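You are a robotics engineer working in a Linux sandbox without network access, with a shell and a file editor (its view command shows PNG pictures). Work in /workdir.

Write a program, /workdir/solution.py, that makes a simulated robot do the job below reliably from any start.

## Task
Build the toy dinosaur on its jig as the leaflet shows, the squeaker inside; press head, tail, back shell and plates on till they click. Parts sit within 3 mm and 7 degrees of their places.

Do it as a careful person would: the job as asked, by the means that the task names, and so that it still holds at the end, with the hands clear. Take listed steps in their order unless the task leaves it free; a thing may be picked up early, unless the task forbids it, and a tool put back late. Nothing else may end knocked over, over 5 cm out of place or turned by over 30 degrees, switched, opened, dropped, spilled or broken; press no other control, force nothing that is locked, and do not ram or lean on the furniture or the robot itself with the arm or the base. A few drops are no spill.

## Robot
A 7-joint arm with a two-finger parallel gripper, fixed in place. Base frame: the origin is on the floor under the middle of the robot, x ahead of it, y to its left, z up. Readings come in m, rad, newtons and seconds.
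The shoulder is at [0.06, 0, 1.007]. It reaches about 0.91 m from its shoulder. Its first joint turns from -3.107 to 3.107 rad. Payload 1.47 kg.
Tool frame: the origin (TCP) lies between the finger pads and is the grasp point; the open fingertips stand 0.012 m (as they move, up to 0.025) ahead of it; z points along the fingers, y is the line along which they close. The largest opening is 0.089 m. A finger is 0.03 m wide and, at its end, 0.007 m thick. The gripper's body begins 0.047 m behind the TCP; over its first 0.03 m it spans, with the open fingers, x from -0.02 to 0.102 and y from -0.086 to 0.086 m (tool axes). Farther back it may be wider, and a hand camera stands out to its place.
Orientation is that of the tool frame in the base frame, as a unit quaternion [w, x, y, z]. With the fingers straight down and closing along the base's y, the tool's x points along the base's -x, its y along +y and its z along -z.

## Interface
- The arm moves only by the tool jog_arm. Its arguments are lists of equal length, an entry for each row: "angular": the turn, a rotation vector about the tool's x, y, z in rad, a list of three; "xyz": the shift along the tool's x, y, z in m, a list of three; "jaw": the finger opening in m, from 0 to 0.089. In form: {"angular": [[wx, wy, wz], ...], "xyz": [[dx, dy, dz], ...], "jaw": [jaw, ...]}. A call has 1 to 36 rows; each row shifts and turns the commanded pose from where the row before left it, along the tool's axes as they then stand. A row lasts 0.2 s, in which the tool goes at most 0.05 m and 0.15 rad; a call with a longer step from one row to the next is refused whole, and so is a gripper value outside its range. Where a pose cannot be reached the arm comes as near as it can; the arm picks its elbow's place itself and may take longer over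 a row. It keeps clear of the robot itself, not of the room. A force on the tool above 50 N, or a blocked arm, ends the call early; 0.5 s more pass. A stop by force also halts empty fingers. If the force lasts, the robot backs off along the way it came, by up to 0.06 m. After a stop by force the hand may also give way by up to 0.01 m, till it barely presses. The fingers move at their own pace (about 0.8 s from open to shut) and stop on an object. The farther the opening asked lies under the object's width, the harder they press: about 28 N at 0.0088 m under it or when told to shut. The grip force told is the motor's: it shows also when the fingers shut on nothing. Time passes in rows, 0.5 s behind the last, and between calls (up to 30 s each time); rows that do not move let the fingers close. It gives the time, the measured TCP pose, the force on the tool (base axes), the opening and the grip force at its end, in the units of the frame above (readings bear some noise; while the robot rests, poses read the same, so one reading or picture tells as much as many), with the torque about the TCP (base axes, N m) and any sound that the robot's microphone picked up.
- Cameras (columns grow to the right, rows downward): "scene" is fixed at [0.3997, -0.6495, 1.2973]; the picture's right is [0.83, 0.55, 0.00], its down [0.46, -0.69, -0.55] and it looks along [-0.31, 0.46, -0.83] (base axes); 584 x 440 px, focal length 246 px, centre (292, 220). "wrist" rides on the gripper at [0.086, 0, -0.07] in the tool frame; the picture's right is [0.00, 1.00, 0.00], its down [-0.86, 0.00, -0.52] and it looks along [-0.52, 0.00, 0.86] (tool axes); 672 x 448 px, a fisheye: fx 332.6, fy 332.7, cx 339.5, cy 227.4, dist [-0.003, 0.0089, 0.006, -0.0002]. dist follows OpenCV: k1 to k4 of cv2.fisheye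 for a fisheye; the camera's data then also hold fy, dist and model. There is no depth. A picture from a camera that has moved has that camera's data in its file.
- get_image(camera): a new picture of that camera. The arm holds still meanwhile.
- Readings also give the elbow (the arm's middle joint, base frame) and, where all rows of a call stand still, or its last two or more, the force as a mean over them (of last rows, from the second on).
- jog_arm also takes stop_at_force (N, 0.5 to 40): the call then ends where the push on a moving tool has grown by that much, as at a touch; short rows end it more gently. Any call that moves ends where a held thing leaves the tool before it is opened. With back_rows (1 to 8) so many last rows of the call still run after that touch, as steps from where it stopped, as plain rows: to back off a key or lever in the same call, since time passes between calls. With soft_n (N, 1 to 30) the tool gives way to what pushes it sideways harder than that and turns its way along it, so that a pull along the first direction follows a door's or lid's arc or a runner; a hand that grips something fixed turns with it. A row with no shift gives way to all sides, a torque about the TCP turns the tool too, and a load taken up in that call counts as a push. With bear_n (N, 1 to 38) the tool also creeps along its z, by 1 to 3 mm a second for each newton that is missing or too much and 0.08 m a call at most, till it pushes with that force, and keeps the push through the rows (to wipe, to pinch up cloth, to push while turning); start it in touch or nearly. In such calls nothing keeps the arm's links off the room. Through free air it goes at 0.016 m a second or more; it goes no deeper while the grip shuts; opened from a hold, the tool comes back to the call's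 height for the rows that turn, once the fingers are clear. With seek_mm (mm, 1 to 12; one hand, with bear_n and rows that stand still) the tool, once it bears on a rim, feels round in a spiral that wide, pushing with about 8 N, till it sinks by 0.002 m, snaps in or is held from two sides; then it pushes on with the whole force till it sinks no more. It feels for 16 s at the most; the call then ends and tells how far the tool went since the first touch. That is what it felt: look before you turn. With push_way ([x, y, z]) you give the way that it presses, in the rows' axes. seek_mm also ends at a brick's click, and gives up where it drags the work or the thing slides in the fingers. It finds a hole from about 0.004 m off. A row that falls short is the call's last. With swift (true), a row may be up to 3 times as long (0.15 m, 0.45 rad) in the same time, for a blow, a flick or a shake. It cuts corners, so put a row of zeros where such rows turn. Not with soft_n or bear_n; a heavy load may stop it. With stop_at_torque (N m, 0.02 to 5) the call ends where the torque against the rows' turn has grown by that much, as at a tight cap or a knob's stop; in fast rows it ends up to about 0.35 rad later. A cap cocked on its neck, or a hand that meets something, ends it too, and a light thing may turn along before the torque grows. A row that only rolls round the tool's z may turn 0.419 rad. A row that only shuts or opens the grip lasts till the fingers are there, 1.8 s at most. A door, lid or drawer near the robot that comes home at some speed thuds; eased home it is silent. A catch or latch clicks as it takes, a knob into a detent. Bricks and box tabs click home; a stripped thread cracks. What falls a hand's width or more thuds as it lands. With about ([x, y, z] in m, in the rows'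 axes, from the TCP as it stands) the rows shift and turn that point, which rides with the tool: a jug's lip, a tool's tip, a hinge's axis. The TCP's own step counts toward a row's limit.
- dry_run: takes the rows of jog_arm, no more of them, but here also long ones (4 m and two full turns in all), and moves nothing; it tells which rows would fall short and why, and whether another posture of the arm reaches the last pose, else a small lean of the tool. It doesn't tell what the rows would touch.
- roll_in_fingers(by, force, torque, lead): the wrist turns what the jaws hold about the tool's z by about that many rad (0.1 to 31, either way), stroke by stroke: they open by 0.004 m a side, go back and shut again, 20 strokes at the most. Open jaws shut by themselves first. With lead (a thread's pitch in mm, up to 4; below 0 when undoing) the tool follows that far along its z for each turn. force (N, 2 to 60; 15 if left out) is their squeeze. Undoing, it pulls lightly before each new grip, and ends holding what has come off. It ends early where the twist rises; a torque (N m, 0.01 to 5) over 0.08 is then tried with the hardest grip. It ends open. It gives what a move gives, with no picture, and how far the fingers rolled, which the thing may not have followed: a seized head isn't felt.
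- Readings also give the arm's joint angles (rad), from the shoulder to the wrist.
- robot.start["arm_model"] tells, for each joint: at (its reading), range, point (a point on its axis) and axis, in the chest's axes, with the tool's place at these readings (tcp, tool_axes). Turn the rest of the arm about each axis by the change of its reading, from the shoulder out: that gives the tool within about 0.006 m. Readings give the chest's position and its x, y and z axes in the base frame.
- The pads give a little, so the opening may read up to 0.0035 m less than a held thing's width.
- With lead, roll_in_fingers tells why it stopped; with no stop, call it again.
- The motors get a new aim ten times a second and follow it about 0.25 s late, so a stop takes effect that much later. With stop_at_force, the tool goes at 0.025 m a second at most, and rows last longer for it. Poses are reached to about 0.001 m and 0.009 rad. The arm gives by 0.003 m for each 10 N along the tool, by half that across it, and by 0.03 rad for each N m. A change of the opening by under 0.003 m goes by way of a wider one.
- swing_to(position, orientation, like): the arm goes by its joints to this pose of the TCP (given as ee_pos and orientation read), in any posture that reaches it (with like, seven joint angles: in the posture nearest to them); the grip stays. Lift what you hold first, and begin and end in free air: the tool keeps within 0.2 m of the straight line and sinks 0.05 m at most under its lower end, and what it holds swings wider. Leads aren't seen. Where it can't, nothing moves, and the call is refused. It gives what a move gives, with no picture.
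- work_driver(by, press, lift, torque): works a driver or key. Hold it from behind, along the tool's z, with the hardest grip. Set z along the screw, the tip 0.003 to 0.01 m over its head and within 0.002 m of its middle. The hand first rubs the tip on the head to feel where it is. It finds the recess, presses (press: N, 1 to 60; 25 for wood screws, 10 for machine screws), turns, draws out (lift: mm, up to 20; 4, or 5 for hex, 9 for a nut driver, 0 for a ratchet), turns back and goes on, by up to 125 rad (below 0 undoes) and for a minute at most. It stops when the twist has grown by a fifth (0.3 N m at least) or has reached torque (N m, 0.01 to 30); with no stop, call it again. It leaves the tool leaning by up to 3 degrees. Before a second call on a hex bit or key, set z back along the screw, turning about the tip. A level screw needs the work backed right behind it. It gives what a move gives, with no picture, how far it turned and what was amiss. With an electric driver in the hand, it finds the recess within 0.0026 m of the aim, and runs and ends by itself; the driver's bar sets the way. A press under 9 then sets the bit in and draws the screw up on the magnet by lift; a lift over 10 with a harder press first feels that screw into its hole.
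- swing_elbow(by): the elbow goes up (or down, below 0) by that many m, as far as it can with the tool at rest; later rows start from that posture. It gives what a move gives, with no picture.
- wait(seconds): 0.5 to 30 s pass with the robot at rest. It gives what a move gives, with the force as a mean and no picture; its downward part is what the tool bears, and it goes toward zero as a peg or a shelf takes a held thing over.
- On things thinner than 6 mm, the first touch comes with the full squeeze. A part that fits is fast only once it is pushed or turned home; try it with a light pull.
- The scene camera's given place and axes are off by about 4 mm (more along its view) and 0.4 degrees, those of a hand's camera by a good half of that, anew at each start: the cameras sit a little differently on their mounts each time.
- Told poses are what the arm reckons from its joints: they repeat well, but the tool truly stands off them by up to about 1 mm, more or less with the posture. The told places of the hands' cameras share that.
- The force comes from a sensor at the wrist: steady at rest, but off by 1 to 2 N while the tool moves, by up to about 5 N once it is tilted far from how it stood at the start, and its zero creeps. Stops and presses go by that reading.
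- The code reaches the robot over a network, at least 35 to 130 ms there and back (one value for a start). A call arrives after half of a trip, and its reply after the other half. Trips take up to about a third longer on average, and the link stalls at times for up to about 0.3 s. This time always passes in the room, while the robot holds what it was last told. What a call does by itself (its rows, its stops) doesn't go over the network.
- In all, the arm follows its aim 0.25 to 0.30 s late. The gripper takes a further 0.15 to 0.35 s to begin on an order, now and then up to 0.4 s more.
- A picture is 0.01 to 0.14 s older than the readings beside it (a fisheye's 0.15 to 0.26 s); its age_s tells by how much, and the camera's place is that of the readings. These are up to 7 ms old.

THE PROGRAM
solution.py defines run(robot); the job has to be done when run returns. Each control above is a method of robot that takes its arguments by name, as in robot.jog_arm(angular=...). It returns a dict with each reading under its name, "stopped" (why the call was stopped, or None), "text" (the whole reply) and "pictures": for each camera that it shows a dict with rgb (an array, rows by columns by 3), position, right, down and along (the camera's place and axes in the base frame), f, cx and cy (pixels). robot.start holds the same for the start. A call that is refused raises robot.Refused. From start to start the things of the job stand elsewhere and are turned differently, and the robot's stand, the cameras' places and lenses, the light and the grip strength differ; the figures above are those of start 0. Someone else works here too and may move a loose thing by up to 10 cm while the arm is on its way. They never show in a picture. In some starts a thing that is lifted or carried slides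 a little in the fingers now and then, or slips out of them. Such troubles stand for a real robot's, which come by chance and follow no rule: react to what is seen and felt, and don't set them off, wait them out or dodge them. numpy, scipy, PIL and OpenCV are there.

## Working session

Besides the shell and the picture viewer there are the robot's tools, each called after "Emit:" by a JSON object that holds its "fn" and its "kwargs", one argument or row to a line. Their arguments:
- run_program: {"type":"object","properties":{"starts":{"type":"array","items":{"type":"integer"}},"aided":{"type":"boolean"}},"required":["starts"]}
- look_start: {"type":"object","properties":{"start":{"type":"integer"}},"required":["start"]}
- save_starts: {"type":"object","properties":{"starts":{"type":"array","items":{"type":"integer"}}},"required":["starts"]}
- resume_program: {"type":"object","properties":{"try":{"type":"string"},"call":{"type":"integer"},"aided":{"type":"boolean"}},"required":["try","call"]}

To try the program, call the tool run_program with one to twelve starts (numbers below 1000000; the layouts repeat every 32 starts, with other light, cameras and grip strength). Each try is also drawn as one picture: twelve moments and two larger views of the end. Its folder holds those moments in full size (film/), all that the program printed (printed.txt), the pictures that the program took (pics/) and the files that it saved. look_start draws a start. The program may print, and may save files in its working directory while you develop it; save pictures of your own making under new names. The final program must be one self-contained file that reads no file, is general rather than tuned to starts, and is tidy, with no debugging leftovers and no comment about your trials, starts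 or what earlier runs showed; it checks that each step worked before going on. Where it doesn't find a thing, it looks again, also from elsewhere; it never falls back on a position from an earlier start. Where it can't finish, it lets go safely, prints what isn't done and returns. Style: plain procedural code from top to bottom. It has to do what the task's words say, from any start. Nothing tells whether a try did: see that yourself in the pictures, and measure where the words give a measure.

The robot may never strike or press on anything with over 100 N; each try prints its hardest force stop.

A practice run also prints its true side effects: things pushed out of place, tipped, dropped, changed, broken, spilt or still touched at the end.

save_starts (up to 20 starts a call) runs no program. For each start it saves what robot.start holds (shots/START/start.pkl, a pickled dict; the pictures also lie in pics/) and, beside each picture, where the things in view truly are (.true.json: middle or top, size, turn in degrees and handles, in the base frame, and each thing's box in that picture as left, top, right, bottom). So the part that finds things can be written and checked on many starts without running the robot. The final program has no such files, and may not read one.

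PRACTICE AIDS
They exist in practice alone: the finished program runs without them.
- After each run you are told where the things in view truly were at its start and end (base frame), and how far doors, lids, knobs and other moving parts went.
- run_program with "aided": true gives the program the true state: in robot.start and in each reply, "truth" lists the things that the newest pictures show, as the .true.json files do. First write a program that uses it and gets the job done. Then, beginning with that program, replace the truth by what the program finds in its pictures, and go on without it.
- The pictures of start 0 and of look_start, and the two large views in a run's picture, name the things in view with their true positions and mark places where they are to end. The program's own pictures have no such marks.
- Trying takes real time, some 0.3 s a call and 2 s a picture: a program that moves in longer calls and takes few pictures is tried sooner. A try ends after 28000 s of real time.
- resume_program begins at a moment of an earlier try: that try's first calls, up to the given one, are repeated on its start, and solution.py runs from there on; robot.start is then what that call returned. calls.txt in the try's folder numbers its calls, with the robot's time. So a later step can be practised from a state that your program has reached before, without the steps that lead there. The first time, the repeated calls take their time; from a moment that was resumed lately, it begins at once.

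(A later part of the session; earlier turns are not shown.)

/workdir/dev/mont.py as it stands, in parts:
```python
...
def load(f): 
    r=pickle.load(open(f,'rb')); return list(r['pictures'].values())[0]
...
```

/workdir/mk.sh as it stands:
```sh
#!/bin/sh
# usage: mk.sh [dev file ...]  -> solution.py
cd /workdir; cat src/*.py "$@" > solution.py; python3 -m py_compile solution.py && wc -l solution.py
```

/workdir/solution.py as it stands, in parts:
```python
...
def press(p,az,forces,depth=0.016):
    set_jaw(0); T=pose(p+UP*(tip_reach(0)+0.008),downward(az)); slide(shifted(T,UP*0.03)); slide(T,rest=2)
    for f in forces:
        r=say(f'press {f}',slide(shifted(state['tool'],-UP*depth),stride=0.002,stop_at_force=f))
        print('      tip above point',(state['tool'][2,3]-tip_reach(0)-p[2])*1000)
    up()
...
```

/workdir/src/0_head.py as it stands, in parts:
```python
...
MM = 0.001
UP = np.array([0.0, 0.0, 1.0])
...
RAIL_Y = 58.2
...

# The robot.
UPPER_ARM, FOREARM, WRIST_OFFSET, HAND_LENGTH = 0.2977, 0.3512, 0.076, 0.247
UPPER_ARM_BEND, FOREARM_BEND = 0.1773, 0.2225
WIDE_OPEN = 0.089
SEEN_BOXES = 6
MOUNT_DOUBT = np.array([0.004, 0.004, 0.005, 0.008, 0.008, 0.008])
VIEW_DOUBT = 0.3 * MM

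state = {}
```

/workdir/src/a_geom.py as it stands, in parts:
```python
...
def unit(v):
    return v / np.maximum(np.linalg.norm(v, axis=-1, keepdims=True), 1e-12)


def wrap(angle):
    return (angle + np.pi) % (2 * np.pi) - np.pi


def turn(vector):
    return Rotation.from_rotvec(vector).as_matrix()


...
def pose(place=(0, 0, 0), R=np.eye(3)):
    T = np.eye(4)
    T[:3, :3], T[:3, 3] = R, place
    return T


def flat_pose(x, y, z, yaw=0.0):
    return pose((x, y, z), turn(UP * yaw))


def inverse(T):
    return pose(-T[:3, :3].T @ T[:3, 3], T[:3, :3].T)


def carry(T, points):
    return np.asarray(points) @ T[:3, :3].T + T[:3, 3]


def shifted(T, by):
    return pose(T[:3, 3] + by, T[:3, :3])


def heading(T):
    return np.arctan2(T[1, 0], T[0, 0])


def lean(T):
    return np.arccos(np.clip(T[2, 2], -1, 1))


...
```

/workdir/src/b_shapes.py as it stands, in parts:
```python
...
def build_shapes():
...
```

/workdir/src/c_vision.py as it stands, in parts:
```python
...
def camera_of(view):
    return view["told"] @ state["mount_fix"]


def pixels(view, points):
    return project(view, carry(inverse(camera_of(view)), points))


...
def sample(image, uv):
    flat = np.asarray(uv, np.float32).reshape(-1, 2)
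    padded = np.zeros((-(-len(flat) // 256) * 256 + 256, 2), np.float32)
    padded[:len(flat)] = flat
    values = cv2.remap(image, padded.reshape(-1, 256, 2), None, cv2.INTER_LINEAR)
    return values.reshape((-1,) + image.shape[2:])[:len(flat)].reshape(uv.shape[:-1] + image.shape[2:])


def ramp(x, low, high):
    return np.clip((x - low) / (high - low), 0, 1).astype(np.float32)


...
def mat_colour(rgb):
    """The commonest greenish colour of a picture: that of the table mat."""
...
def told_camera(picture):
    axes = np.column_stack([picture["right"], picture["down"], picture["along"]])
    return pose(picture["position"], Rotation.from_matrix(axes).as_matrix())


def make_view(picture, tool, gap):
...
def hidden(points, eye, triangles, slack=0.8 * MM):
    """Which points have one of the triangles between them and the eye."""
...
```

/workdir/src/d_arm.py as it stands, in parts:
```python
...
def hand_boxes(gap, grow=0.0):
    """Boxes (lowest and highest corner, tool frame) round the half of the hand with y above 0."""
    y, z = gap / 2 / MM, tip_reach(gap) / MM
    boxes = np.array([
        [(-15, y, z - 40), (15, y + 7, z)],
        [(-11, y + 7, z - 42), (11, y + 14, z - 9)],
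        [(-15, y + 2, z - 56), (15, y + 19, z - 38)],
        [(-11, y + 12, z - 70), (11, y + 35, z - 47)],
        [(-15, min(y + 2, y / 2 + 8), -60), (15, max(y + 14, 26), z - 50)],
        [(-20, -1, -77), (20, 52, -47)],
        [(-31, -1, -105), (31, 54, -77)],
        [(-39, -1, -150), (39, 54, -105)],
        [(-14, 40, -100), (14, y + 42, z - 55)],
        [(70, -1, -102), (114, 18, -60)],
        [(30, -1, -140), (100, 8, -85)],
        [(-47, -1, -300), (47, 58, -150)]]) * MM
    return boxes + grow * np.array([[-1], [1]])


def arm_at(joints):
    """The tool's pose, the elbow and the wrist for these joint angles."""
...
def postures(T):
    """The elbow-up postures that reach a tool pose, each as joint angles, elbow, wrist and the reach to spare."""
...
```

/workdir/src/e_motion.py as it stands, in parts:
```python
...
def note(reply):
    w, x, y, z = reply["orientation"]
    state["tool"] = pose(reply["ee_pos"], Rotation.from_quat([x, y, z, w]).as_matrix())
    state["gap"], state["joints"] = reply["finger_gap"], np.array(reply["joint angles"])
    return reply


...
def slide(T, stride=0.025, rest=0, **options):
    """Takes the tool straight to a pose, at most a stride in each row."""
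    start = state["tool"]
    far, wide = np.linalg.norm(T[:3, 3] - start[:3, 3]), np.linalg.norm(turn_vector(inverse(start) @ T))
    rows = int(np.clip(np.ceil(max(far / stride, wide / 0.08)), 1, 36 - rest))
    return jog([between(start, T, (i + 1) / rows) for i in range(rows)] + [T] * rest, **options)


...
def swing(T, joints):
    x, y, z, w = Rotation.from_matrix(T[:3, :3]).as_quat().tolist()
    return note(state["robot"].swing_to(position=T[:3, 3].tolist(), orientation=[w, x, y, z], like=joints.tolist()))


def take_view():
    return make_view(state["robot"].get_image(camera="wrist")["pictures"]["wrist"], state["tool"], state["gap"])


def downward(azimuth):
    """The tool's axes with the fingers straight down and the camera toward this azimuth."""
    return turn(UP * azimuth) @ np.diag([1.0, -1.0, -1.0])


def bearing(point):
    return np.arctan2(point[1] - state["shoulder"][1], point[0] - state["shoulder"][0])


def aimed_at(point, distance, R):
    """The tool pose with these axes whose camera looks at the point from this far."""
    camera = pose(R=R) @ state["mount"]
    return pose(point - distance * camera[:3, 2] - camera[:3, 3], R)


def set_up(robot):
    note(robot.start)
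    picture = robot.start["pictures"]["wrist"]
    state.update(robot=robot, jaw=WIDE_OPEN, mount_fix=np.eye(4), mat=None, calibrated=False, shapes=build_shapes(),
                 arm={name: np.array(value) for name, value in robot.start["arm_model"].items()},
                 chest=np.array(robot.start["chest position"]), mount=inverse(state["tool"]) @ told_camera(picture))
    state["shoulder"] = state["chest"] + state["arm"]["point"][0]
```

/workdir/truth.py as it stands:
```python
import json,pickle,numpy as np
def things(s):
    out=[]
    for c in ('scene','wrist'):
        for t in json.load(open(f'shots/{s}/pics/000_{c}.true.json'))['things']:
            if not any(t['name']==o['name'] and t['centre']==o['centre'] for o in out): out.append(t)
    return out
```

Emit:
{"fn": "resume_program", "kwargs": {
  "try": "runs/010_start12",
  "call": 216,
  "aided": true
}}

```text
start 12: the program ran to its end; ended at 473 s after 134 calls; force stops 0; side effects: none; picture: runs/011_start12/film.png
truly, at the start (base frame, m): figure jig middle [0.46, -0.145, 0.75], turned -90.0 degrees; cream belly shell middle [0.313, 0.175, 0.759], turned 78.0 degrees; dinosaur leg middle [0.544, -0.316, 0.76], turned -120.0 degrees; dinosaur leg middle [0.337, -0.137, 0.754], turned -136.0 degrees; dinosaur leg middle [0.603, -0.276, 0.754], turned -61.0 degrees; dinosaur leg middle [0.416, -0.412, 0.76], turned -79.0 degrees; black squeaker middle [0.636, -0.399, 0.752], turned 87.0 degrees; dinosaur head middle [0.321, -0.078, 0.755], turned 9.0 degrees; dinosaur tail middle [0.636, 0.15, 0.755], turned -102.0 degrees; teal back shell middle [0.486, 0.256, 0.765], turned -157.0 degrees; small red back plate middle [0.621, -0.211, 0.754], turned -127.0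 degrees; medium red back plate middle [0.554, -0.259, 0.758], turned -92.0 degrees; large red back plate middle [0.518, -0.405, 0.769], turned -90.0 degrees; medium red back plate middle [0.474, -0.46, 0.764], turned 38.0 degrees; small red back plate middle [0.501, -0.588, 0.754], turned 142.0 degrees; white parts board middle [0.46, -0.405, 0.749], turned -90.0 degrees
truly, at the end (base frame, m): figure jig middle [0.46, -0.145, 0.75], turned -90.0 degrees; cream belly shell middle [0.461, -0.146, 0.791], turned -90.0 degrees; dinosaur leg middle [0.445, -0.111, 0.768], turned -99.0 degrees; dinosaur leg middle [0.441, -0.179, 0.768], turned -32.0 degrees; dinosaur head middle [0.461, -0.073, 0.809], turned -90.0 degrees; dinosaur tail middle [0.46, -0.221, 0.809], turned -91.0 degrees; teal back shell middle [0.461, -0.146, 0.824], turned 90.0 degrees; small red back plate middle [0.461, -0.102, 0.847], turned 90.0 degrees; medium red back plate middle [0.461, -0.123, 0.853], turned -90.0 degrees; large red back plate middle [0.461, -0.146, 0.856], turned -90.0 degrees; medium red back plate middle [0.476, -0.456, 0.764], turned 39.0 degrees; small red back plate middle [0.501, -0.588, 0.754], turned 142.0 degrees; white parts board middle [0.462, -0.401, 0.749], turned -90.0 degrees; tray of dinosaur shells middle [0.472, 0.154, 0.747], turned -88.0 degrees; dinosaur leaflet middle [0.809, -0.189, 0.873], turned -79.0 degrees
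96 [-5.72  2.39 44.93]
   dz 9 0.4406047313824856 [-6.68  1.65 46.37]
in hand moved [ 0.04  0.9  -1.59] [  9.09 -23.93  -1.2 ] q 0.6850905803558935
goal moved [ 0.39 -0.56  1.23] [-0.77  0.69 -4.43] q 0.7736681855375397
aim err [0.36 0.24 0.01]
[push 2] t=450.6 p=[ 460.5 -151.   873.9] F=[-0.6, 0.8, -0.5] M=[-0.07, 0.01, 0.0] gap=0.01 ff=21.9 stop=stopped in row 6: the force on the tool changed by as much a {'heard': 'snap'}
   TEXT position: [-0.0001, -0.0001, 1.007] | chest axes: [[1.0, 0.0, 0.0], [0.0, 1.0, 0.0], [0.0, 0.0, 1.0]] | heard: snap | stopped in row 6: the force on the tool changed by as much as was asked; the commanded pose now lies on the row's line, as far along as the tool got
      part above goal [ 0.33 -0.49  2.43]
[push 4] t=451.9 p=[ 460.9 -150.9  872.9] F=[-0.3, 0.9, -1.2] M=[-0.12, -0.02, 0.0] gap=0.01 ff=21.9 stop=stopped in row 3: the force on the tool changed by as much a 
      part above goal [ 0.73 -0.39  1.43]
[push 6] t=453.1 p=[ 461.4 -151.   872.7] F=[-0.5, 1.0, -0.1] M=[-0.1, 0.01, 0.01] gap=0.01 ff=21.4 stop=stopped in row 3: the force on the tool changed by as much a 
      part above goal [ 1.28 -0.54  1.23]
[push 8] t=454.4 p=[ 461.6 -151.   872.8] F=[-0.5, 0.9, -0.2] M=[-0.08, -0.01, 0.02] gap=0.01 ff=22.3 stop=stopped in row 3: the force on the tool changed by as much a 
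      part above goal [ 1.48 -0.54  1.33]
[push 12] t=455.8 p=[ 461.5 -151.1  873.3] F=[-0.8, 1.2, 1.4] M=[-0.07, -0.02, 0.02] gap=0.01 ff=22.1 stop=stopped in row 3: the force on the tool changed by as much a 
      part above goal [ 1.54 -0.59  1.83]
[push 16] t=457.4 p=[ 461.5 -151.   872.6] F=[-0.4, 1.0, 0.0] M=[-0.08, -0.03, 0.01] gap=0.01 ff=21.8 stop=stopped in row 3: the force on the tool changed by as much a 
      part above goal [ 1.54 -0.49  1.13]
[push 20] t=458.6 p=[ 461.9 -151.2  872.5] F=[-5.2, 2.3, 14.4] M=[0.08, 0.14, 0.04] gap=0.01 ff=21.6 stop=None 
      part above goal [ 2.03 -0.69  1.03]
[open] t=460.8 p=[ 462.8 -151.8  872.5] F=[-0.3, 0.7, -0.8] M=[-0.1, -0.04, 0.01] gap=0.0179 ff=0.0 stop=None 
[up] t=462.2 p=[ 460.4 -151.5  894.9] F=[-0.5, 0.5, -0.5] M=[-0.08, -0.07, 0.01] gap=0.0179 ff=0.0 stop=None 
swing t 464.6 err [-0.12  0.03 -0.56] [ 2.14  3.93 -3.05] dj [-0.03 -0.    0.03  0.    0.   -0.   -0.01] None
swing t 468.2 err [ 0.09 -0.21 -0.06] [ 4.24 -1.41  1.71] dj [ 0.02  0.   -0.03  0.    0.   -0.   -0.  ] None
swing t 471.9 err [0.1  0.32 0.14] [ 0.07 -2.    0.46] dj [-0.04 -0.    0.04  0.    0.01 -0.   -0.01] None
```

```bash
cd /workdir; cat > show.sh <<'EOF'
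#!/bin/sh
grep -v "^   TEXT\|^swing" runs/$1*/printed.txt | sed 's/stop=stopped in row \([0-9]*\): the force on the tool changed by as much a/stop \1/' | cut -c1-200
EOF
chmod +x show.sh; ./show.sh 011
```

```text
measured back [485.05 255.74 743.01] -156.88113327017916 q 0.7083085909256397
[down] t=299.0 p=[484.3 255.  772.5] F=[-0.1, 0.5, -0.1] M=[-0.08, 0.01, 0.01] gap=0.0751 ff=0.0 stop=None 
[shut] t=301.0 p=[484.6 255.2 772.7] F=[0.0, 0.6, -0.4] M=[-0.08, 0.02, 0.01] gap=0.0588 ff=21.7 stop=None 
inhand [ 0.52 -0.4  29.69]
[lift] t=303.5 p=[484.4 255.6 802.5] F=[-0.1, 0.6, -0.8] M=[-0.08, 0.0, 0.0] gap=0.0588 ff=21.2 stop=None 
   dz 0 0.7144204775140426 [ 2.2   0.98 28.3 ]
   dz 3 0.7144424863769873 [ 2.21  0.98 28.38]
   dz 6 0.7136913750640639 [ 2.21  0.98 28.47]
   dz 9 0.2268563357949282 [ 2.59  1.56 37.55]
in hand moved [ 1.69  1.38 -1.39] [-11.64   5.15  -0.76] q 0.7144204775140426
goal moved [-0.53 -0.91 -0.21] [ 0.38 -0.12 15.45] q 0.6306665625593483
aim err [-0.61 -0.43  0.07]
[push 2] t=313.3 p=[ 459.5 -144.3  837. ] F=[0.1, 1.2, -0.1] M=[-0.05, -0.01, 0.0] gap=0.0588 ff=21.6 stop 4 
      part above goal [-0.85 -1.38  4.96]
[push 4] t=314.8 p=[ 460.6 -143.6  832. ] F=[0.2, 1.4, -0.5] M=[-0.01, -0.01, 0.0] gap=0.0588 ff=21.7 stop 5 {'heard': 'snap'}
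      part above goal [ 0.21 -0.64 -0.04]
[push 8] t=316.1 p=[ 460.6 -143.7  831.9] F=[0.3, 2.9, 0.8] M=[0.06, -0.04, 0.0] gap=0.0588 ff=22.1 stop 3 
      part above goal [ 0.25 -0.69 -0.15]
[push 12] t=317.5 p=[ 460.7 -143.5  831.8] F=[-0.1, 1.4, 0.4] M=[-0.01, -0.01, -0.01] gap=0.0588 ff=22.6 stop 3 
      part above goal [ 0.35 -0.57 -0.24]
[push 16] t=319.0 p=[ 460.6 -143.5  831.7] F=[-0.7, 1.3, 0.8] M=[-0.07, 0.0, -0.03] gap=0.0588 ff=21.7 stop 3 
      part above goal [ 0.36 -0.53 -0.35]
[push 20] t=320.2 p=[ 461.  -143.8  831.5] F=[-5.7, 4.4, 16.3] M=[-0.01, 0.12, -0.1] gap=0.0588 ff=22.2 stop=None 
      part above goal [ 0.65 -0.88 -0.54]
[open] t=322.3 p=[ 460.7 -143.6  831.6] F=[-0.1, 0.6, -0.2] M=[-0.08, 0.0, -0.01] gap=0.0732 ff=0.1 stop=None 
[up] t=323.7 p=[ 460.1 -144.9  853.5] F=[-0.1, 0.7, -0.2] M=[-0.1, -0.01, 0.01] gap=0.0732 ff=0.1 stop=None 
[press 2] t=333.8 p=[ 459.6 -145.4  869.5] F=[-0.6, 0.8, 0.8] M=[-0.08, 0.0, 0.0] gap=0.0 ff=15.5 stop 7 
      tip above point -1.018671726074838
[press 8] t=335.2 p=[ 460.1 -145.6  869.5] F=[-0.5, 0.5, 0.2] M=[-0.04, -0.01, 0.01] gap=0.0 ff=15.7 stop 4 
      tip above point -1.018671726074838
[press 12] t=336.8 p=[ 460.2 -145.4  869.3] F=[-0.6, 0.9, 1.4] M=[-0.08, 0.01, 0.01] gap=0.0 ff=15.1 stop 5 
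      tip above point -1.218671726074927
[press 16] t=338.6 p=[ 460.4 -145.4  869.2] F=[-0.5, 0.8, 2.0] M=[-0.06, 0.04, 0.01] gap=0.0 ff=15.1 stop 6 
      tip above point -1.318671726074916
[press 20] t=340.7 p=[ 459.9 -145.1  869.3] F=[-1.0, 0.5, 1.5] M=[-0.06, 0.03, 0.01] gap=0.0 ff=15.8 stop 7 
      tip above point -1.218671726074927
[press 25] t=343.0 p=[ 460.4 -145.   869.2] F=[-1.1, 1.4, 3.1] M=[-0.04, 0.06, 0.01] gap=0.0 ff=15.6 stop 8 
      tip above point -1.318671726074916
[press 30] t=345.6 p=[ 460.3 -145.6  869.3] F=[-0.2, 0.9, 0.2] M=[-0.07, -0.01, 0.0] gap=0.0 ff=15.2 stop 9 
      tip above point -1.218671726074927
measured back [ 459.27 -145.95  802.31] 90.09787564961371 q 0.8003824784528999
back on belly [-0.65 -0.03 30.55]
measured small plate [ 620.07 -211.2   739.15] -125.563541005099 q 0.6661051779662976
[down] t=366.1 p=[ 622.7 -206.9  778.5] F=[-0.3, 0.8, -0.3] M=[-0.11, -0.04, 0.01] gap=0.026 ff=0.1 stop=None 
[shut] t=367.6 p=[ 622.7 -206.9  778.5] F=[-0.1, 0.7, -0.2] M=[-0.1, -0.01, 0.01] gap=0.01 ff=22.1 stop=None 
inhand [-5.13  0.24 39.34]
[lift] t=370.1 p=[ 622.2 -207.   808.6] F=[-0.1, 0.8, -0.8] M=[-0.09, -0.01, -0.01] gap=0.01 ff=22.0 stop=None 
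   dz 0 0.7924828657381899 [-4.8   1.61 39.43]
   dz 3 0.7704714039206205 [-4.96  1.56 39.73]
   dz 6 0.4887739067116394 [-5.69  1.79 43.89]
   dz 9 0.33733950170763344 [-6.55 -0.12 48.52]
in hand moved [0.32 1.37 0.09] [-33.53  -0.79  -0.35] q 0.7924828657381899
goal moved [ 0.17 -0.58  1.  ] [-0.3  -0.03  2.06] q 0.8272223791196502
aim err [0.48 0.   0.21]
[push 2] t=379.5 p=[ 461.4 -106.9  879.1] F=[-0.6, 1.5, -0.5] M=[-0.05, -0.03, 0.02] gap=0.01 ff=21.7 stop 4 
      part above goal [ 0.63 -0.71 10.41]
[push 4] t=381.1 p=[ 461.1 -106.5  871.4] F=[-0.4, 2.6, 0.2] M=[0.06, -0.07, 0.03] gap=0.01 ff=22.1 stop 5 {'heard': 'snap'}
      part above goal [ 0.38 -0.26  2.71]
[push 6] t=382.3 p=[ 461.6 -106.4  871.4] F=[-0.4, 3.0, 0.9] M=[0.02, -0.05, 0.03] gap=0.01 ff=21.5 stop 3 
      part above goal [ 0.88 -0.16  2.71]
[push 8] t=383.7 p=[ 461.6 -106.4  871.3] F=[-0.5, 2.7, 0.9] M=[-0.01, -0.04, 0.02] gap=0.01 ff=21.7 stop 4 
      part above goal [1.03 0.01 2.63]
[push 12] t=385.1 p=[ 461.9 -106.3  871.2] F=[-0.5, 2.9, 0.9] M=[-0.02, -0.04, 0.02] gap=0.01 ff=22.0 stop 4 
      part above goal [ 1.22 -0.12  2.51]
[push 16] t=386.7 p=[ 462.5 -106.7  871. ] F=[-1.1, 2.5, 0.9] M=[-0.02, -0.02, 0.0] gap=0.01 ff=21.6 stop 4 {'heard': 'pop'}
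      part above goal [ 1.72 -0.51  2.31]
[push 20] t=388.1 p=[ 463.  -106.5  870.5] F=[-4.9, 5.8, 15.6] M=[0.12, 0.07, -0.01] gap=0.01 ff=22.0 stop=None 
      part above goal [ 2.49 -0.26  1.81]
[open] t=390.5 p=[ 462.9 -106.5  870.9] F=[-0.3, 0.6, -0.6] M=[-0.08, -0.05, 0.0] gap=0.0179 ff=0.0 stop=None 
[up] t=391.9 p=[ 461.9 -106.9  891.2] F=[-0.3, 0.6, -0.8] M=[-0.09, -0.04, 0.01] gap=0.0179 ff=0.0 stop=None 
measured medium plate [ 553.27 -259.31  739.81] -91.1388650486187 q 0.7323487379597108
[down] t=403.3 p=[ 553.4 -263.7  778.8] F=[-0.3, 0.7, -0.8] M=[-0.1, -0.04, 0.0] gap=0.026 ff=0.0 stop=None 
[shut] t=404.8 p=[ 553.4 -263.7  778.9] F=[-0.3, 0.6, -0.5] M=[-0.09, -0.03, 0.0] gap=0.01 ff=21.7 stop=None 
inhand [-4.28 -0.   39.11]
[lift] t=407.3 p=[ 553.3 -263.3  808.5] F=[-0.3, 0.8, -0.8] M=[-0.11, -0.04, 0.01] gap=0.01 ff=22.6 stop=None 
   dz 0 0.7415714098171393 [-4.7   0.53 39.07]
   dz 3 0.722210283471699 [-4.76  0.51 39.24]
   dz 6 0.5071030787051741 [-3.41  1.78 45.32]
   dz 9 0.3898421278764794 [-3.54 -0.67 45.73]
in hand moved [-0.42  0.54 -0.04] [26.4  -2.83  6.21] q 0.7415714098171393
goal moved [ 0.39 -0.59  0.35] [-0.26  0.49 -2.03] q 0.8328401924118584
aim err [ 0.05 -0.41  0.12]
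[push 2] t=415.0 p=[ 460.7 -127.9  874.9] F=[-0.3, 0.9, 0.0] M=[-0.05, 0.05, 0.01] gap=0.01 ff=22.0 stop 7 {'heard': 'snap'}
      part above goal [ 0.6  -0.3   2.08]
[push 4] t=416.2 p=[ 461.1 -127.8  873.8] F=[-0.5, 0.7, -0.1] M=[-0.05, -0.03, 0.02] gap=0.01 ff=21.5 stop 3 
      part above goal [ 1.06 -0.14  0.99]
[push 6] t=417.4 p=[ 461.1 -127.8  873.9] F=[-0.4, 0.8, -0.3] M=[-0.08, -0.04, 0.01] gap=0.01 ff=22.1 stop 3 
      part above goal [ 1.06 -0.14  1.09]
[push 8] t=418.6 p=[ 461.  -127.8  873.9] F=[-0.6, 1.0, 0.0] M=[-0.08, -0.02, 0.01] gap=0.01 ff=21.6 stop 3 
      part above goal [ 0.96 -0.14  1.09]
[push 12] t=420.0 p=[ 461.3 -127.8  873.9] F=[-0.7, 0.9, -0.1] M=[-0.08, -0.04, 0.01] gap=0.01 ff=21.7 stop 3 
      part above goal [ 1.26 -0.14  1.09]
[push 16] t=421.6 p=[ 461.8 -127.7  874.3] F=[-1.0, 1.4, 1.2] M=[-0.07, -0.03, 0.0] gap=0.01 ff=21.4 stop 3 
      part above goal [ 1.76 -0.04  1.49]
[push 20] t=423.0 p=[ 462.  -128.1  873.6] F=[-5.1, 3.9, 16.7] M=[0.13, 0.13, 0.09] gap=0.01 ff=21.5 stop=None 
      part above goal [ 2.2  -0.55  0.77]
[open] t=425.4 p=[ 461.3 -127.8  873.6] F=[-0.1, 0.8, -0.8] M=[-0.11, -0.01, 0.0] gap=0.0179 ff=0.0 stop=None 
[up] t=426.9 p=[ 460.6 -127.7  894. ] F=[-0.1, 0.6, -0.9] M=[-0.1, 0.0, 0.0] gap=0.0179 ff=0.1 stop=None 
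measured large plate [ 520.15 -401.2   747.16] -89.41995773829785 q 0.7095123308258212
[down] t=438.4 p=[ 520.3 -405.9  785.6] F=[-0.2, 0.7, -0.8] M=[-0.1, -0.03, 0.0] gap=0.026 ff=0.0 stop=None 
[shut] t=439.8 p=[ 520.3 -405.9  785.7] F=[-0.2, 0.5, -0.5] M=[-0.07, -0.03, 0.0] gap=0.01 ff=21.8 stop=None 
inhand [-4.75  0.06 38.53]
[lift] t=442.4 p=[ 520.3 -406.1  816.2] F=[0.0, 0.6, -0.9] M=[-0.1, 0.01, 0.0] gap=0.01 ff=22.8 stop=None 
   dz 0 0.6850905803558935 [-4.71  0.97 36.95]
   dz 3 0.49115103832364776 [-5.73  1.33 38.26]
   dz 6 0.4489802338039196 [-5.72  2.39 44.93]
   dz 9 0.4406047313824856 [-6.68  1.65 46.37]
in hand moved [ 0.04  0.9  -1.59] [  9.09 -23.93  -1.2 ] q 0.6850905803558935
goal moved [ 0.39 -0.56  1.23] [-0.77  0.69 -4.43] q 0.7736681855375397
aim err [0.36 0.24 0.01]
[push 2] t=450.6 p=[ 460.5 -151.   873.9] F=[-0.6, 0.8, -0.5] M=[-0.07, 0.01, 0.0] gap=0.01 ff=21.9 stop 6 {'heard': 'snap'}
      part above goal [ 0.33 -0.49  2.43]
[push 4] t=451.9 p=[ 460.9 -150.9  872.9] F=[-0.3, 0.9, -1.2] M=[-0.12, -0.02, 0.0] gap=0.01 ff=21.9 stop 3 
      part above goal [ 0.73 -0.39  1.43]
[push 6] t=453.1 p=[ 461.4 -151.   872.7] F=[-0.5, 1.0, -0.1] M=[-0.1, 0.01, 0.01] gap=0.01 ff=21.4 stop 3 
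      part above goal [ 1.28 -0.54  1.23]
[push 8] t=454.4 p=[ 461.6 -151.   872.8] F=[-0.5, 0.9, -0.2] M=[-0.08, -0.01, 0.02] gap=0.01 ff=22.3 stop 3 
      part above goal [ 1.48 -0.54  1.33]
[push 12] t=455.8 p=[ 461.5 -151.1  873.3] F=[-0.8, 1.2, 1.4] M=[-0.07, -0.02, 0.02] gap=0.01 ff=22.1 stop 3 
      part above goal [ 1.54 -0.59  1.83]
[push 16] t=457.4 p=[ 461.5 -151.   872.6] F=[-0.4, 1.0, 0.0] M=[-0.08, -0.03, 0.01] gap=0.01 ff=21.8 stop 3 
      part above goal [ 1.54 -0.49  1.13]
[push 20] t=458.6 p=[ 461.9 -151.2  872.5] F=[-5.2, 2.3, 14.4] M=[0.08, 0.14, 0.04] gap=0.01 ff=21.6 stop=None 
      part above goal [ 2.03 -0.69  1.03]
[open] t=460.8 p=[ 462.8 -151.8  872.5] F=[-0.3, 0.7, -0.8] M=[-0.1, -0.04, 0.01] gap=0.0179 ff=0.0 stop=None 
[up] t=462.2 p=[ 460.4 -151.5  894.9] F=[-0.5, 0.5, -0.5] M=[-0.08, -0.07, 0.01] gap=0.0179 ff=0.0 stop=None 
```

```bash
cd /workdir
python3 - <<'EOF'
from truth import things
import numpy as np, pickle
P=[];
for s in range(32):
    th=things(s); st=pickle.load(open(f'shots/{s}/start.pkl','rb'))
    parts=[t for t in th if not any(k in t['name'] for k in ('leaflet','tray','board','jig'))]
    c=np.array([t['centre'] for t in parts]); b=np.degrees(np.arctan2(c[:,1],c[:,0]-0.06)); r=np.hypot(c[:,1],c[:,0]-0.06)
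    L=[t for t in th if 'leaflet' in t['name']]; e=st['ee_pos']
    print(s,len(parts),'b',b.min().round(),b.max().round(),'r',r.min().round(2),r.max().round(2),'leaf',[(round(np.hypot(t['centre'][0]-.06,t['centre'][1]),2),round(np.degrees(np.arctan2(t['centre'][1],t['centre'][0]-.06))),t['yaw']) for t in L],'ee',round(np.hypot(e[0]-.06,e[1]),2),round(np.degrees(np.arctan2(e[1],e[0]-.06))),e[2],st['chest position'],st['finger_gap'],[t['name'] for t in th if not any(k in t['name'] for k in ('leaflet','tray','board','jig','shell','dinosaur','plate','squeaker'))])
EOF
```

```text
0 14 b -57.0 35.0 r 0.24 0.83 leaf [] ee 0.49 -83 1.0459 [-0.0, -0.0001, 1.0071] 0.0888 []
1 11 b -11.0 69.0 r 0.32 0.73 leaf [] ee 0.49 45 1.063 [0.0, -0.0, 1.0071] 0.0887 []
2 14 b -46.0 37.0 r 0.27 0.76 leaf [] ee 0.33 21 1.0478 [-0.0002, 0.0, 1.007] 0.0889 []
3 14 b -5.0 91.0 r 0.48 0.72 leaf [] ee 0.4 -1 1.0082 [0.0, -0.0001, 1.007] 0.0888 []
4 14 b -64.0 14.0 r 0.28 0.85 leaf [] ee 0.4 -13 0.9861 [-0.0, -0.0, 1.0071] 0.0887 []
5 14 b -2.0 78.0 r 0.31 0.83 leaf [] ee 0.4 -13 1.0749 [0.0002, -0.0001, 1.0068] 0.0889 []
6 14 b -59.0 45.0 r 0.29 0.7 leaf [] ee 0.39 18 1.0574 [0.0, -0.0, 1.0072] 0.0888 []
7 14 b -64.0 26.0 r 0.26 0.85 leaf [] ee 0.48 -44 1.0297 [-0.0, 0.0, 1.007] 0.0889 []
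8 12 b -6.0 75.0 r 0.38 0.82 leaf [] ee 0.47 57 1.0273 [0.0001, -0.0, 1.0072] 0.0887 []
9 12 b -4.0 86.0 r 0.48 0.79 leaf [(np.float64(0.84), 40, -49.0)] ee 0.49 39 0.9986 [0.0, -0.0001, 1.0069] 0.0889 []
10 14 b 4.0 82.0 r 0.37 0.84 leaf [] ee 0.39 17 1.0233 [-0.0002, 0.0001, 1.0069] 0.0888 []
11 14 b 0.0 83.0 r 0.42 0.72 leaf [] ee 0.32 55 1.0294 [0.0, 0.0001, 1.007] 0.0889 []
12 14 b -53.0 35.0 r 0.27 0.74 leaf [] ee 0.4 -27 1.0316 [-0.0001, -0.0001, 1.007] 0.0888 []
13 14 b -2.0 67.0 r 0.4 0.78 leaf [] ee 0.41 10 1.054 [-0.0, 0.0002, 1.007] 0.0888 []
14 14 b -46.0 46.0 r 0.34 0.75 leaf [] ee 0.4 -14 0.9819 [0.0, -0.0002, 1.0071] 0.0888 []
15 13 b 1.0 84.0 r 0.5 0.74 leaf [] ee 0.41 -17 1.0035 [0.0001, 0.0001, 1.0069] 0.0888 []
16 14 b -56.0 49.0 r 0.31 0.79 leaf [] ee 0.41 -22 1.0657 [0.0001, 0.0002, 1.0069] 0.0888 []
17 14 b -59.0 37.0 r 0.34 0.74 leaf [] ee 0.38 7 1.0017 [-0.0, -0.0, 1.0069] 0.0889 []
18 14 b -41.0 58.0 r 0.23 0.75 leaf [] ee 0.4 -9 1.0164 [-0.0001, -0.0001, 1.0071] 0.0888 []
19 14 b -54.0 41.0 r 0.33 0.77 leaf [] ee 0.41 -27 1.0687 [0.0002, 0.0001, 1.0069] 0.0888 []
20 13 b -50.0 36.0 r 0.26 0.77 leaf [] ee 0.44 -54 1.0146 [-0.0001, 0.0, 1.0072] 0.0888 []
21 14 b -10.0 79.0 r 0.42 0.87 leaf [] ee 0.42 1 1.0359 [0.0, 0.0, 1.0068] 0.0889 []
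22 14 b -47.0 50.0 r 0.3 0.72 leaf [(np.float64(0.71), -6, -93.0)] ee 0.46 2 1.0408 [0.0, -0.0, 1.007] 0.0888 []
23 14 b -51.0 54.0 r 0.42 0.85 leaf [(np.float64(0.71), -7, -82.0)] ee 0.4 -6 1.0261 [0.0, 0.0, 1.007] 0.0887 []
24 14 b -3.0 84.0 r 0.35 0.83 leaf [] ee 0.36 71 0.9802 [0.0, -0.0, 1.0069] 0.0887 []
25 14 b -4.0 74.0 r 0.37 0.83 leaf [] ee 0.4 -9 0.9987 [0.0002, -0.0001, 1.0072] 0.0889 []
26 13 b -52.0 51.0 r 0.33 0.68 leaf [] ee 0.47 -57 1.0224 [-0.0001, 0.0002, 1.007] 0.0887 []
27 13 b -59.0 50.0 r 0.28 0.73 leaf [] ee 0.41 -66 1.0078 [-0.0002, -0.0002, 1.007] 0.0888 []
28 14 b -4.0 81.0 r 0.38 0.85 leaf [] ee 0.4 8 0.9932 [0.0002, 0.0, 1.0071] 0.0887 []
29 14 b -59.0 37.0 r 0.25 0.86 leaf [] ee 0.39 -61 1.0353 [-0.0001, 0.0, 1.007] 0.0888 []
30 14 b -57.0 29.0 r 0.4 0.7 leaf [] ee 0.36 3 1.0471 [0.0001, -0.0002, 1.0071] 0.089 []
31 13 b 5.0 75.0 r 0.36 0.85 leaf [] ee 0.4 10 0.9866 [-0.0002, 0.0, 1.0072] 0.0888 []
```

```bash
cd /workdir; python3 - <<'EOF'
s=open('src/d_arm.py').read()
s=s.replace("[(-11, y + 7, z - 42), (11, y + 14, z - 9)],","[(-11, y + 7, z - 42), (11, y + 14, z - 7)],")
open('src/d_arm.py','w').write(s)
s=open('src/0_head.py').read()
s=s.replace('''
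# The robot.''','''FLAT_TOPS = {"jig": [(95, 55, 0, 14)], "tray": [(148, 88, 0, 4)], "board": [(100, 85, 0, 6), (95.2, 11.1, RAIL_Y, 18)]}

# The robot.''')
s=s.replace('''WIDE_OPEN = 0.089''','''SHOULDER_HEIGHT = 0.267
WIDE_OPEN = 0.089''')
s=s.replace('''VIEW_DOUBT = 0.3 * MM
''','''VIEW_DOUBT = 0.3 * MM

# Maps of the room.
CELL, MAP_CELLS = 0.005, 520
''')
open('src/0_head.py','w').write(s)
EOF
cat > src/e_room.py <<'EOF'


# ---------------------------------------------------------------- the room: what is where, and what is free

def new_thing(kind, T, quality=1.0):
    return {"kind": kind, "shape": state["shapes"][kind], "T": T, "quality": quality, "built": False}


def things(*kinds, but=()):
    return [thing for thing in state["things"]
            if (not kinds or thing["kind"] in kinds) and not any(thing is other for other in but)]


def members(group):
    return [(thing["shape"], thing["T"]) for thing in group]


def middle_of(thing):
    return carry(thing["T"], thing["shape"]["middle"])


def floor_under(points):
    """The height of the flat top (table, jig, tray or board) under each point."""
    heights = np.full(len(points), state["table_height"])
    for thing in things(*FLAT_TOPS):
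        local = carry(inverse(thing["T"]), points) / MM
        for a, b, y, top in FLAT_TOPS[thing["kind"]]:
            inside = (np.abs(local[:, 0]) < a) & (np.abs(local[:, 1] - y) < b)
            heights[inside] = np.maximum(heights[inside], thing["T"][2, 3] + top * MM)
    return heights


def beyond_table(points):
    """How far each point lies past the table's far edge or its sides, where walls may stand."""
    local = carry(inverse(state["table"]), points)
    return np.maximum(local[:, 0] - state["table_size"][0], np.abs(local[:, 1]) - state["table_size"][1])


def map_points(cell=CELL, count=MAP_CELLS, middle=(0, 0), z=0.0):
    steps = (np.arange(count) - count / 2 + 0.5) * cell
    x, y = np.meshgrid(steps + middle[0], steps + middle[1], indexing="ij")
    return np.dstack([x, y, np.full_like(x, z)])


def map_cells(points):
    return tuple(np.clip(points[:, :2] / CELL + MAP_CELLS / 2, 0, MAP_CELLS - 1).astype(int).T)


def skyline(but=()):
    """A map of the heights that the arm has to stay above while it travels."""
    heights = state["walls"].copy()
    for thing in things(but=but):
        points = carry(thing["T"], thing["shape"]["skin"])
        np.maximum.at(heights, map_cells(points), points[:, 2].astype(np.float32))
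    return cv2.dilate(heights, cv2.getStructuringElement(cv2.MORPH_ELLIPSE, (7, 7))) + 0.015


def hand_cloud(gap):
    """Points all over the hand and what it holds, in the tool frame."""
    points = np.vstack([np.stack(np.meshgrid(*[np.linspace(a, b, int((b - a) / 0.025) + 2) for a, b in zip(low, high)]), -1).reshape(-1, 3)
                        for low, high in hand_boxes(gap)])
    return np.vstack([points, points * [1, -1, 1]])


def arm_cloud(T, elbow, wrist):
    """Points round the forearm and the wrist."""
    spine = np.vstack([np.linspace(elbow, wrist, 10), np.linspace(wrist, T[:3, 3] - HAND_LENGTH * T[:3, 2], 3)])
    rays = unit(np.array([(x, y, z) for x in (-1, 0, 1) for y in (-1, 0, 1) for z in (-1, 0)], float))
    return (spine[:, None] + 0.065 * rays).reshape(-1, 3)


def headroom(sky, cloud, T, elbow, wrist):
    """How far the hand's points and the arm stay above the skyline."""
    points = np.vstack([carry(T, cloud), arm_cloud(T, elbow, wrist)])
    return np.min(points[:, 2] - sky[map_cells(points)])


def surroundings(point, but=()):
    """The surface points of all things near a point, each with the extra distance to keep from it."""
    clouds = [np.zeros((0, 4))]
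    for thing in things(but=but):
        if np.linalg.norm(middle_of(thing) - point) < thing["shape"]["radius"] + 0.35:
            points = carry(thing["T"], thing["shape"]["skin"])
            clouds.append(np.column_stack([points, np.full(len(points), 0.008 if thing["kind"] == "leaflet" else 0.0)]))
    cloud = np.vstack(clouds)
    low = (cloud[:, 2] < point[2] - 0.06) | ((cloud[:, 2] < point[2]) & (np.linalg.norm(cloud[:, :3] - point, axis=1) > 0.2))
    return cloud[~low]


def box_distances(points, boxes):
    """Signed distances (boxes by points) of tool-frame points from the hand's boxes and their mirror images."""
    points = np.column_stack([points[:, 0], np.abs(points[:, 1]), points[:, 2]]).astype(np.float32)
    outside = np.maximum(boxes[:, :1].astype(np.float32) - points, points - boxes[:, 1:].astype(np.float32))
    return np.linalg.norm(np.maximum(outside, 0), axis=2) + np.minimum(outside.max(2), 0)


def clearance(T, gap, cloud):
    """The least distance between the hand and the surroundings; the parts behind the fingers count as larger."""
    boxes = hand_boxes(gap)
    extra = np.where(np.arange(len(boxes)) < 2, 0.0, 0.003)
    corners = np.stack([boxes[:, [i, j, k], [0, 1, 2]] for i in (0, 1) for j in (0, 1) for k in (0, 1)], 1).reshape(-1, 3)
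    corners = carry(T, np.vstack([corners, corners * [1, -1, 1]]))
    least = np.min(corners[:, 2] - floor_under(corners) - np.tile(np.repeat(extra, 8), 2))
    local = carry(inverse(T), cloud[:, :3])
    for group in (slice(0, 3), slice(3, None)):
        low, high = boxes[group, 0].min(0) - 0.015, boxes[group, 1].max(0) + 0.015
        near = np.all((local < high) & (local > [low[0], -high[1], low[2]]), 1)
        if near.any():
            least = min(least, np.min(box_distances(local[near], boxes[group]) - extra[group, None] - cloud[near, 3]))
    return least
EOF
python3 - <<'EOF'
s=open('/workdir/src/e_motion.py').read()
i=s.index('def set_up(robot):')
setup=s[i:]
s=s[:i]+'''def posture_cost(posture):
    """Larger for postures near full reach, near a joint's end or with the wrist straight or turned over."""
    joints = posture["joints"]
    return (2 * ramp(-posture["spare"], -0.02, -0.002) + 2 * ramp(abs(joints[6]), 2.5, 3.0)
            + 2 * ramp(-abs(joints[5]), -0.35, -0.1) * ramp(abs(np.sin(joints[4])), 0.05, 0.3) + ramp(abs(joints[4]), 1.2, 2.5))


def nearest_posture(T, joints):
    return min(postures(T), key=lambda posture: np.abs(posture["joints"] - joints).sum(), default=None)


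def carried_cloud():
    cloud, held = hand_cloud(state["gap"]), state["held"]
    return cloud if held is None else np.vstack([cloud, carry(held["in_hand"], held["shape"]["skin"][::4])])


def way_is_free(sky, cloud, a, b):
    for joints in np.linspace(a, b, int(np.abs(b - a).max() / 0.04) + 2):
        T, elbow, wrist = arm_at(joints)
        if headroom(sky, cloud, T, elbow, wrist) < -0.003 or np.linalg.norm((T[:3, 3] - state["shoulder"])[:2]) < 0.17:
            return False
    return True


def route(sky, cloud, start, goal):
    """The lowest free way from one posture to another, as the postures to pass; None if there is none."""
    def raised(joints, lift, reach):
        T = arm_at(joints)[0]
        out = (T[:3, 3] - state["shoulder"]) * [1, 1, 0]
        for inward in np.linalg.norm(out) - min(reach, np.linalg.norm(out)) + np.array([0, 0.02, 0.05, 0.1]):
            posture = nearest_posture(shifted(T, lift * UP - inward * unit(out)), joints)
            if posture:
                return posture["joints"]
        return joints

    if way_is_free(sky, cloud, start, goal):
        return [goal]
    for lift, reach in ((0.03, 1), (0.06, 1), (0.05, 0.6), (0.1, 1), (0.1, 0.5), (0.16, 1), (0.16, 0.42), (0.3, 0.4)):
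        a, b = raised(start, lift, reach), raised(goal, lift, reach)
        for stops in ([a, goal], [b, goal], [a, b, goal]):
            if all(way_is_free(sky, cloud, *leg) for leg in zip([start] + stops, stops)):
                return stops
    return None


def travel(T, joints):
    """Takes the tool through free air to a pose in a given posture. Tells whether it got there."""
    sky, cloud = skyline(but=[state["held"]]), carried_cloud()
    lack = -headroom(sky, cloud, *arm_at(state["joints"]))
    if lack > 0.002:
        slide(shifted(state["tool"], UP * min(lack + 0.004, 0.12)))
    stops = route(sky, cloud, state["joints"], joints)
    try:
        for stop in stops or []:
            pieces = int(np.abs(stop - state["joints"])[:6].max() / 1.1) + 1
            for passing in np.linspace(state["joints"], stop, pieces + 1)[1:]:
                last = stop is stops[-1] and np.allclose(passing, stop)
                if swing(T if last else arm_at(passing)[0], passing)["stopped"]:
                    return False
    except state["robot"].Refused:
        return False
    return stops is not None


def look_at(point, earlier=(), distance=0.2, tilts=(0, 0.35, 0.7, 0.95), azimuth=None):
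    """Takes a picture of a point from a free place nearby, from another side than the earlier views saw it."""
    sky, cloud, out = skyline(but=[state["held"]]), carried_cloud(), bearing(point)
    screens = [carry(thing["T"], thing["shape"]["triangles"]) for thing in things("leaflet")]
    options = []
    for tilt in tilts:
        for side in out + 0.5 * np.arange(-5, 6):
            R = turn(tilt * np.array([np.sin(out), -np.cos(out), 0])) @ downward(side)
            along = R @ state["mount"][:3, 2]
            alike = sum(6 * ramp(-np.arccos(np.clip(along @ unit(point - camera_of(view)[:3, 3]), -1, 1)), -0.6, 0) for view in earlier)
            aside = 0 if azimuth is None else 2 * abs(wrap(side - azimuth))
            for farther in (0, 0.04, 0.09) if along[2] < -0.6 else ():
                T = aimed_at(point, distance + farther, R)
                options += [(alike + aside + 2 * abs(tilt) + 30 * farther + posture_cost(posture)
                             + 0.4 * np.abs(posture["joints"] - state["joints"]).max(), T, posture) for posture in postures(T)]
    tries = 0
    for cost, T, posture in sorted(options, key=lambda option: option[0]):
        eye = carry(T, state["mount"][:3, 3])
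        if headroom(sky, cloud, T, posture["elbow"], posture["wrist"]) > 0 and not any(hidden(point[None], eye, screen)[0] for screen in screens):
            if travel(T, posture["joints"]):
                return take_view()
            tries += 1
            if tries == 6:
                break
    return None
'''
s=s.replace('''def take_view():
    return''','''def take_view():
    note(state["robot"].wait(seconds=0.5))
    return''')
open('/workdir/src/f_motion.py','w').write(s)
import os; os.remove('/workdir/src/e_motion.py')
open('/workdir/src/z_run.py','w').write('''

# ---------------------------------------------------------------- the job

def set_up(robot):
    note(robot.start)
    picture = robot.start["pictures"]["wrist"]
    state.update(robot=robot, jaw=WIDE_OPEN, mount_fix=np.eye(4), mat=None, calibrated=False, shapes=build_shapes(),
                 arm={name: np.array(value) for name, value in robot.start["arm_model"].items()}, things=[], held=None,
                 chest=np.array(robot.start["chest position"]), mount=inverse(state["tool"]) @ told_camera(picture))
    state["shoulder"] = state["chest"] + state["arm"]["point"][0]
    state["table_height"] = state["shoulder"][2] - SHOULDER_HEIGHT
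''')
EOF
cat > src/g_survey.py <<'EOF'


# ---------------------------------------------------------------- finding things

def seen_from_above(views, name, grid):
    """For each view, a colour map laid onto a grid of points, and where the view shows those points."""
    layers, shown = [], []
    for view in views:
        uv = pixels(view, grid)
        layers.append(sample(view["maps"][name], uv))
        shown.append(sample(view["open"], uv) > 0.99)
    return np.array(layers), np.array(shown)


def find_table(views):
    """Fits a rectangle to the mat; its x points away from the robot."""
    grid = map_points(z=state["table_height"])
    layers, shown = seen_from_above(views, "mat", grid)
    mat = ((layers * shown).sum(0) > 0.5 * np.maximum(shown.sum(0), 1)).astype(np.uint8)
    count, labels = cv2.connectedComponents(cv2.morphologyEx(mat, cv2.MORPH_OPEN, np.ones((3, 3))))
    if count < 2:
        return False
    sizes = np.bincount(labels.ravel())[1:]
    points = grid[np.isin(labels, 1 + np.flatnonzero(sizes > 0.15 * sizes.max()))]
    (x, y), size, angle = cv2.minAreaRect(points[:, :2].astype(np.float32))
    yaw = np.radians(angle) + (np.pi / 2 if size[0] > size[1] else 0)
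    yaw += np.pi if np.cos(yaw - bearing((x, y))) < 0 else 0
    state.update(table=flat_pose(x, y, state["table_height"], yaw), table_size=np.sort(size) / 2)
    walled = beyond_table(grid.reshape(-1, 3)).reshape(grid.shape[:2]) > -0.005
    state["walls"] = np.where(walled, 3.0, state["table_height"]).astype(np.float32)
    return True


def overlook(azimuth, tilt):
    """The tool's pose and posture for a view over the table from high up, near the robot."""
    out = np.array([np.cos(azimuth), np.sin(azimuth), 0])
    place = state["shoulder"] + 0.38 * out + UP * (0.36 - SHOULDER_HEIGHT)
    T = pose(place, turn(tilt * np.cross(out, UP)) @ downward(azimuth))
    return T, min(postures(T), key=lambda posture: abs(posture["joints"][4]))["joints"]


def overview():
    """Pictures of the whole table, taken from above everything on it."""
    slide(shifted(state["tool"], UP * max(0.0, state["table_height"] + 0.36 - state["tool"][2, 3])))
    swing(*overlook(0.7 * bearing(state["tool"][:3, 3]), 0.85))
    views = [take_view()]
    find_table(views)
    middle = bearing(state["table"][:3, 3])
    way = 1 if bearing(state["tool"][:3, 3]) < middle else -1
    for offset, tilt in ((-0.9, 0.75), (-0.3, 0.9), (0.3, 0.55), (0.9, 0.85)):
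        swing(*overlook(middle + way * offset, tilt))
        views.append(take_view())
    find_table(views)
    return views
EOF
cat > dev/xd.py <<'EOF'

import pickle, json, time
np.set_printoptions(precision=2,suppress=True,linewidth=200)
KIND={'figure jig':'jig','cream belly shell':'belly','dinosaur leg':'leg','black squeaker':'squeaker','dinosaur head':'head','dinosaur tail':'tail','teal back shell':'back','small red back plate':'small plate','medium red back plate':'medium plate','large red back plate':'large plate','white parts board':'board','tray of dinosaur shells':'tray','dinosaur leaflet':'leaflet'}
LOG={'views':[],'truth':[]}
_take=take_view
def take_view():
    note(state["robot"].wait(seconds=0.5))
    r=state["robot"].get_image(camera="wrist")
    LOG['views'].append({'picture':r['pictures']['wrist'],'tool':state['tool'],'gap':state['gap'],'joints':state['joints'],'tag':LOG.get('tag')})
    for t in r.get('truth',[]):
        if not any(t['name']==o['name'] and np.linalg.norm(np.subtract(t['centre'],o['centre']))<0.003 for o in LOG['truth']): LOG['truth'].append(t)
    return make_view(r["pictures"]["wrist"], state["tool"], state["gap"])
def truth_things(truth):
    out=[]
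    for t in truth:
        k=KIND[t['name']]; yaw=np.radians(t['yaw'])+(np.pi if k in('jig','belly','head') else 0); sh=state['shapes'][k]
        T=flat_pose(t['centre'][0],t['centre'][1],t['foot_top_z'][0],yaw)@pose(-sh['middle']*[1,1,0])
        if k=='leaflet': T=flat_pose(t['centre'][0],t['centre'][1],0.74,yaw)@pose((0,-0.0755,0))
        out.append(new_thing(k,T))
    return out
EOF
cat > dev/x3.py <<'EOF'
def run(robot):
    set_up(robot); state['mat']=mat_colour(robot.start['pictures']['wrist']['rgb']); LOG['truth']=list(robot.start['truth'])
    LOG['start']={k:v for k,v in robot.start.items()}
    LOG['tag']='over'; views=overview(); print('table',state['table'][:3,3],np.degrees(heading(state['table'])),state['table_size'],state['joints'])
    state['things']=truth_things(LOG['truth']); print(len(state['things']),[ (t['kind'],t['T'][:3,3],round(np.degrees(heading(t['T'])))) for t in things('leaflet')])
    J=things('jig')[0]['T'][:3,3]; seen=[]; LOG['tag']='jig'
    for k in range(4):
        t0=time.time(); v=look_at(J,seen,0.22,tilts=(0,) if k<3 else (0.6,-0.4,0.35)); print('jig view',v is not None,state['joints'],round(time.time()-t0,1))
        if v: seen.append(v)
    parts=[t for t in state['things'] if t['kind'] not in ('jig','tray','board','leaflet')]
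    raw=[t for t in LOG['truth'] if KIND[t['name']] not in ('jig','tray','board','leaflet')]
    rng=np.random.default_rng(int(abs(J[0]*1e5+J[1]*1e4)))
    score=[(t.get('tilt',0)>10)*3+(np.hypot(t['centre'][0]-.06,t['centre'][1])>0.8)*1+(t['name']=='cream belly shell')*1.5+rng.random()*1.2 for t in raw]
    for i in np.argsort(score)[::-1][:4]:
        seen=[]; LOG['tag']=('part',raw[i]['name'],raw[i]['centre'])
        for k in range(2):
            v=look_at(np.array(raw[i]['centre']),seen); print(raw[i]['name'],v is not None,state['joints'],np.round(lean(state['tool']@np.diag([1,-1,-1,1.])),2))
            if v: seen.append(v)
    pickle.dump(LOG,open('log.pkl','wb'))
EOF
./mk.sh dev/xd.py dev/x3.py; python3 -c "
from truth import things
print([t for t in things(22) if 'leaflet' in t['name']])"; grep -n leaflet dev/f_big.py | head
```

```text
973 solution.py
[{'name': 'dinosaur leaflet', 'centre': [0.765, -0.073, 0.873], 'size': [0.42, 0.193, 0.265], 'yaw': -93.0, 'tilt': 0, 'foot_top_z': [0.74, 1.005], 'box': [305, 102, 421, 223]}]
```

```bash
cd /workdir; sed -i 's/-0.0755/-0.0965/' dev/xd.py; ./mk.sh dev/xd.py dev/x3.py
```

```text
973 solution.py
```

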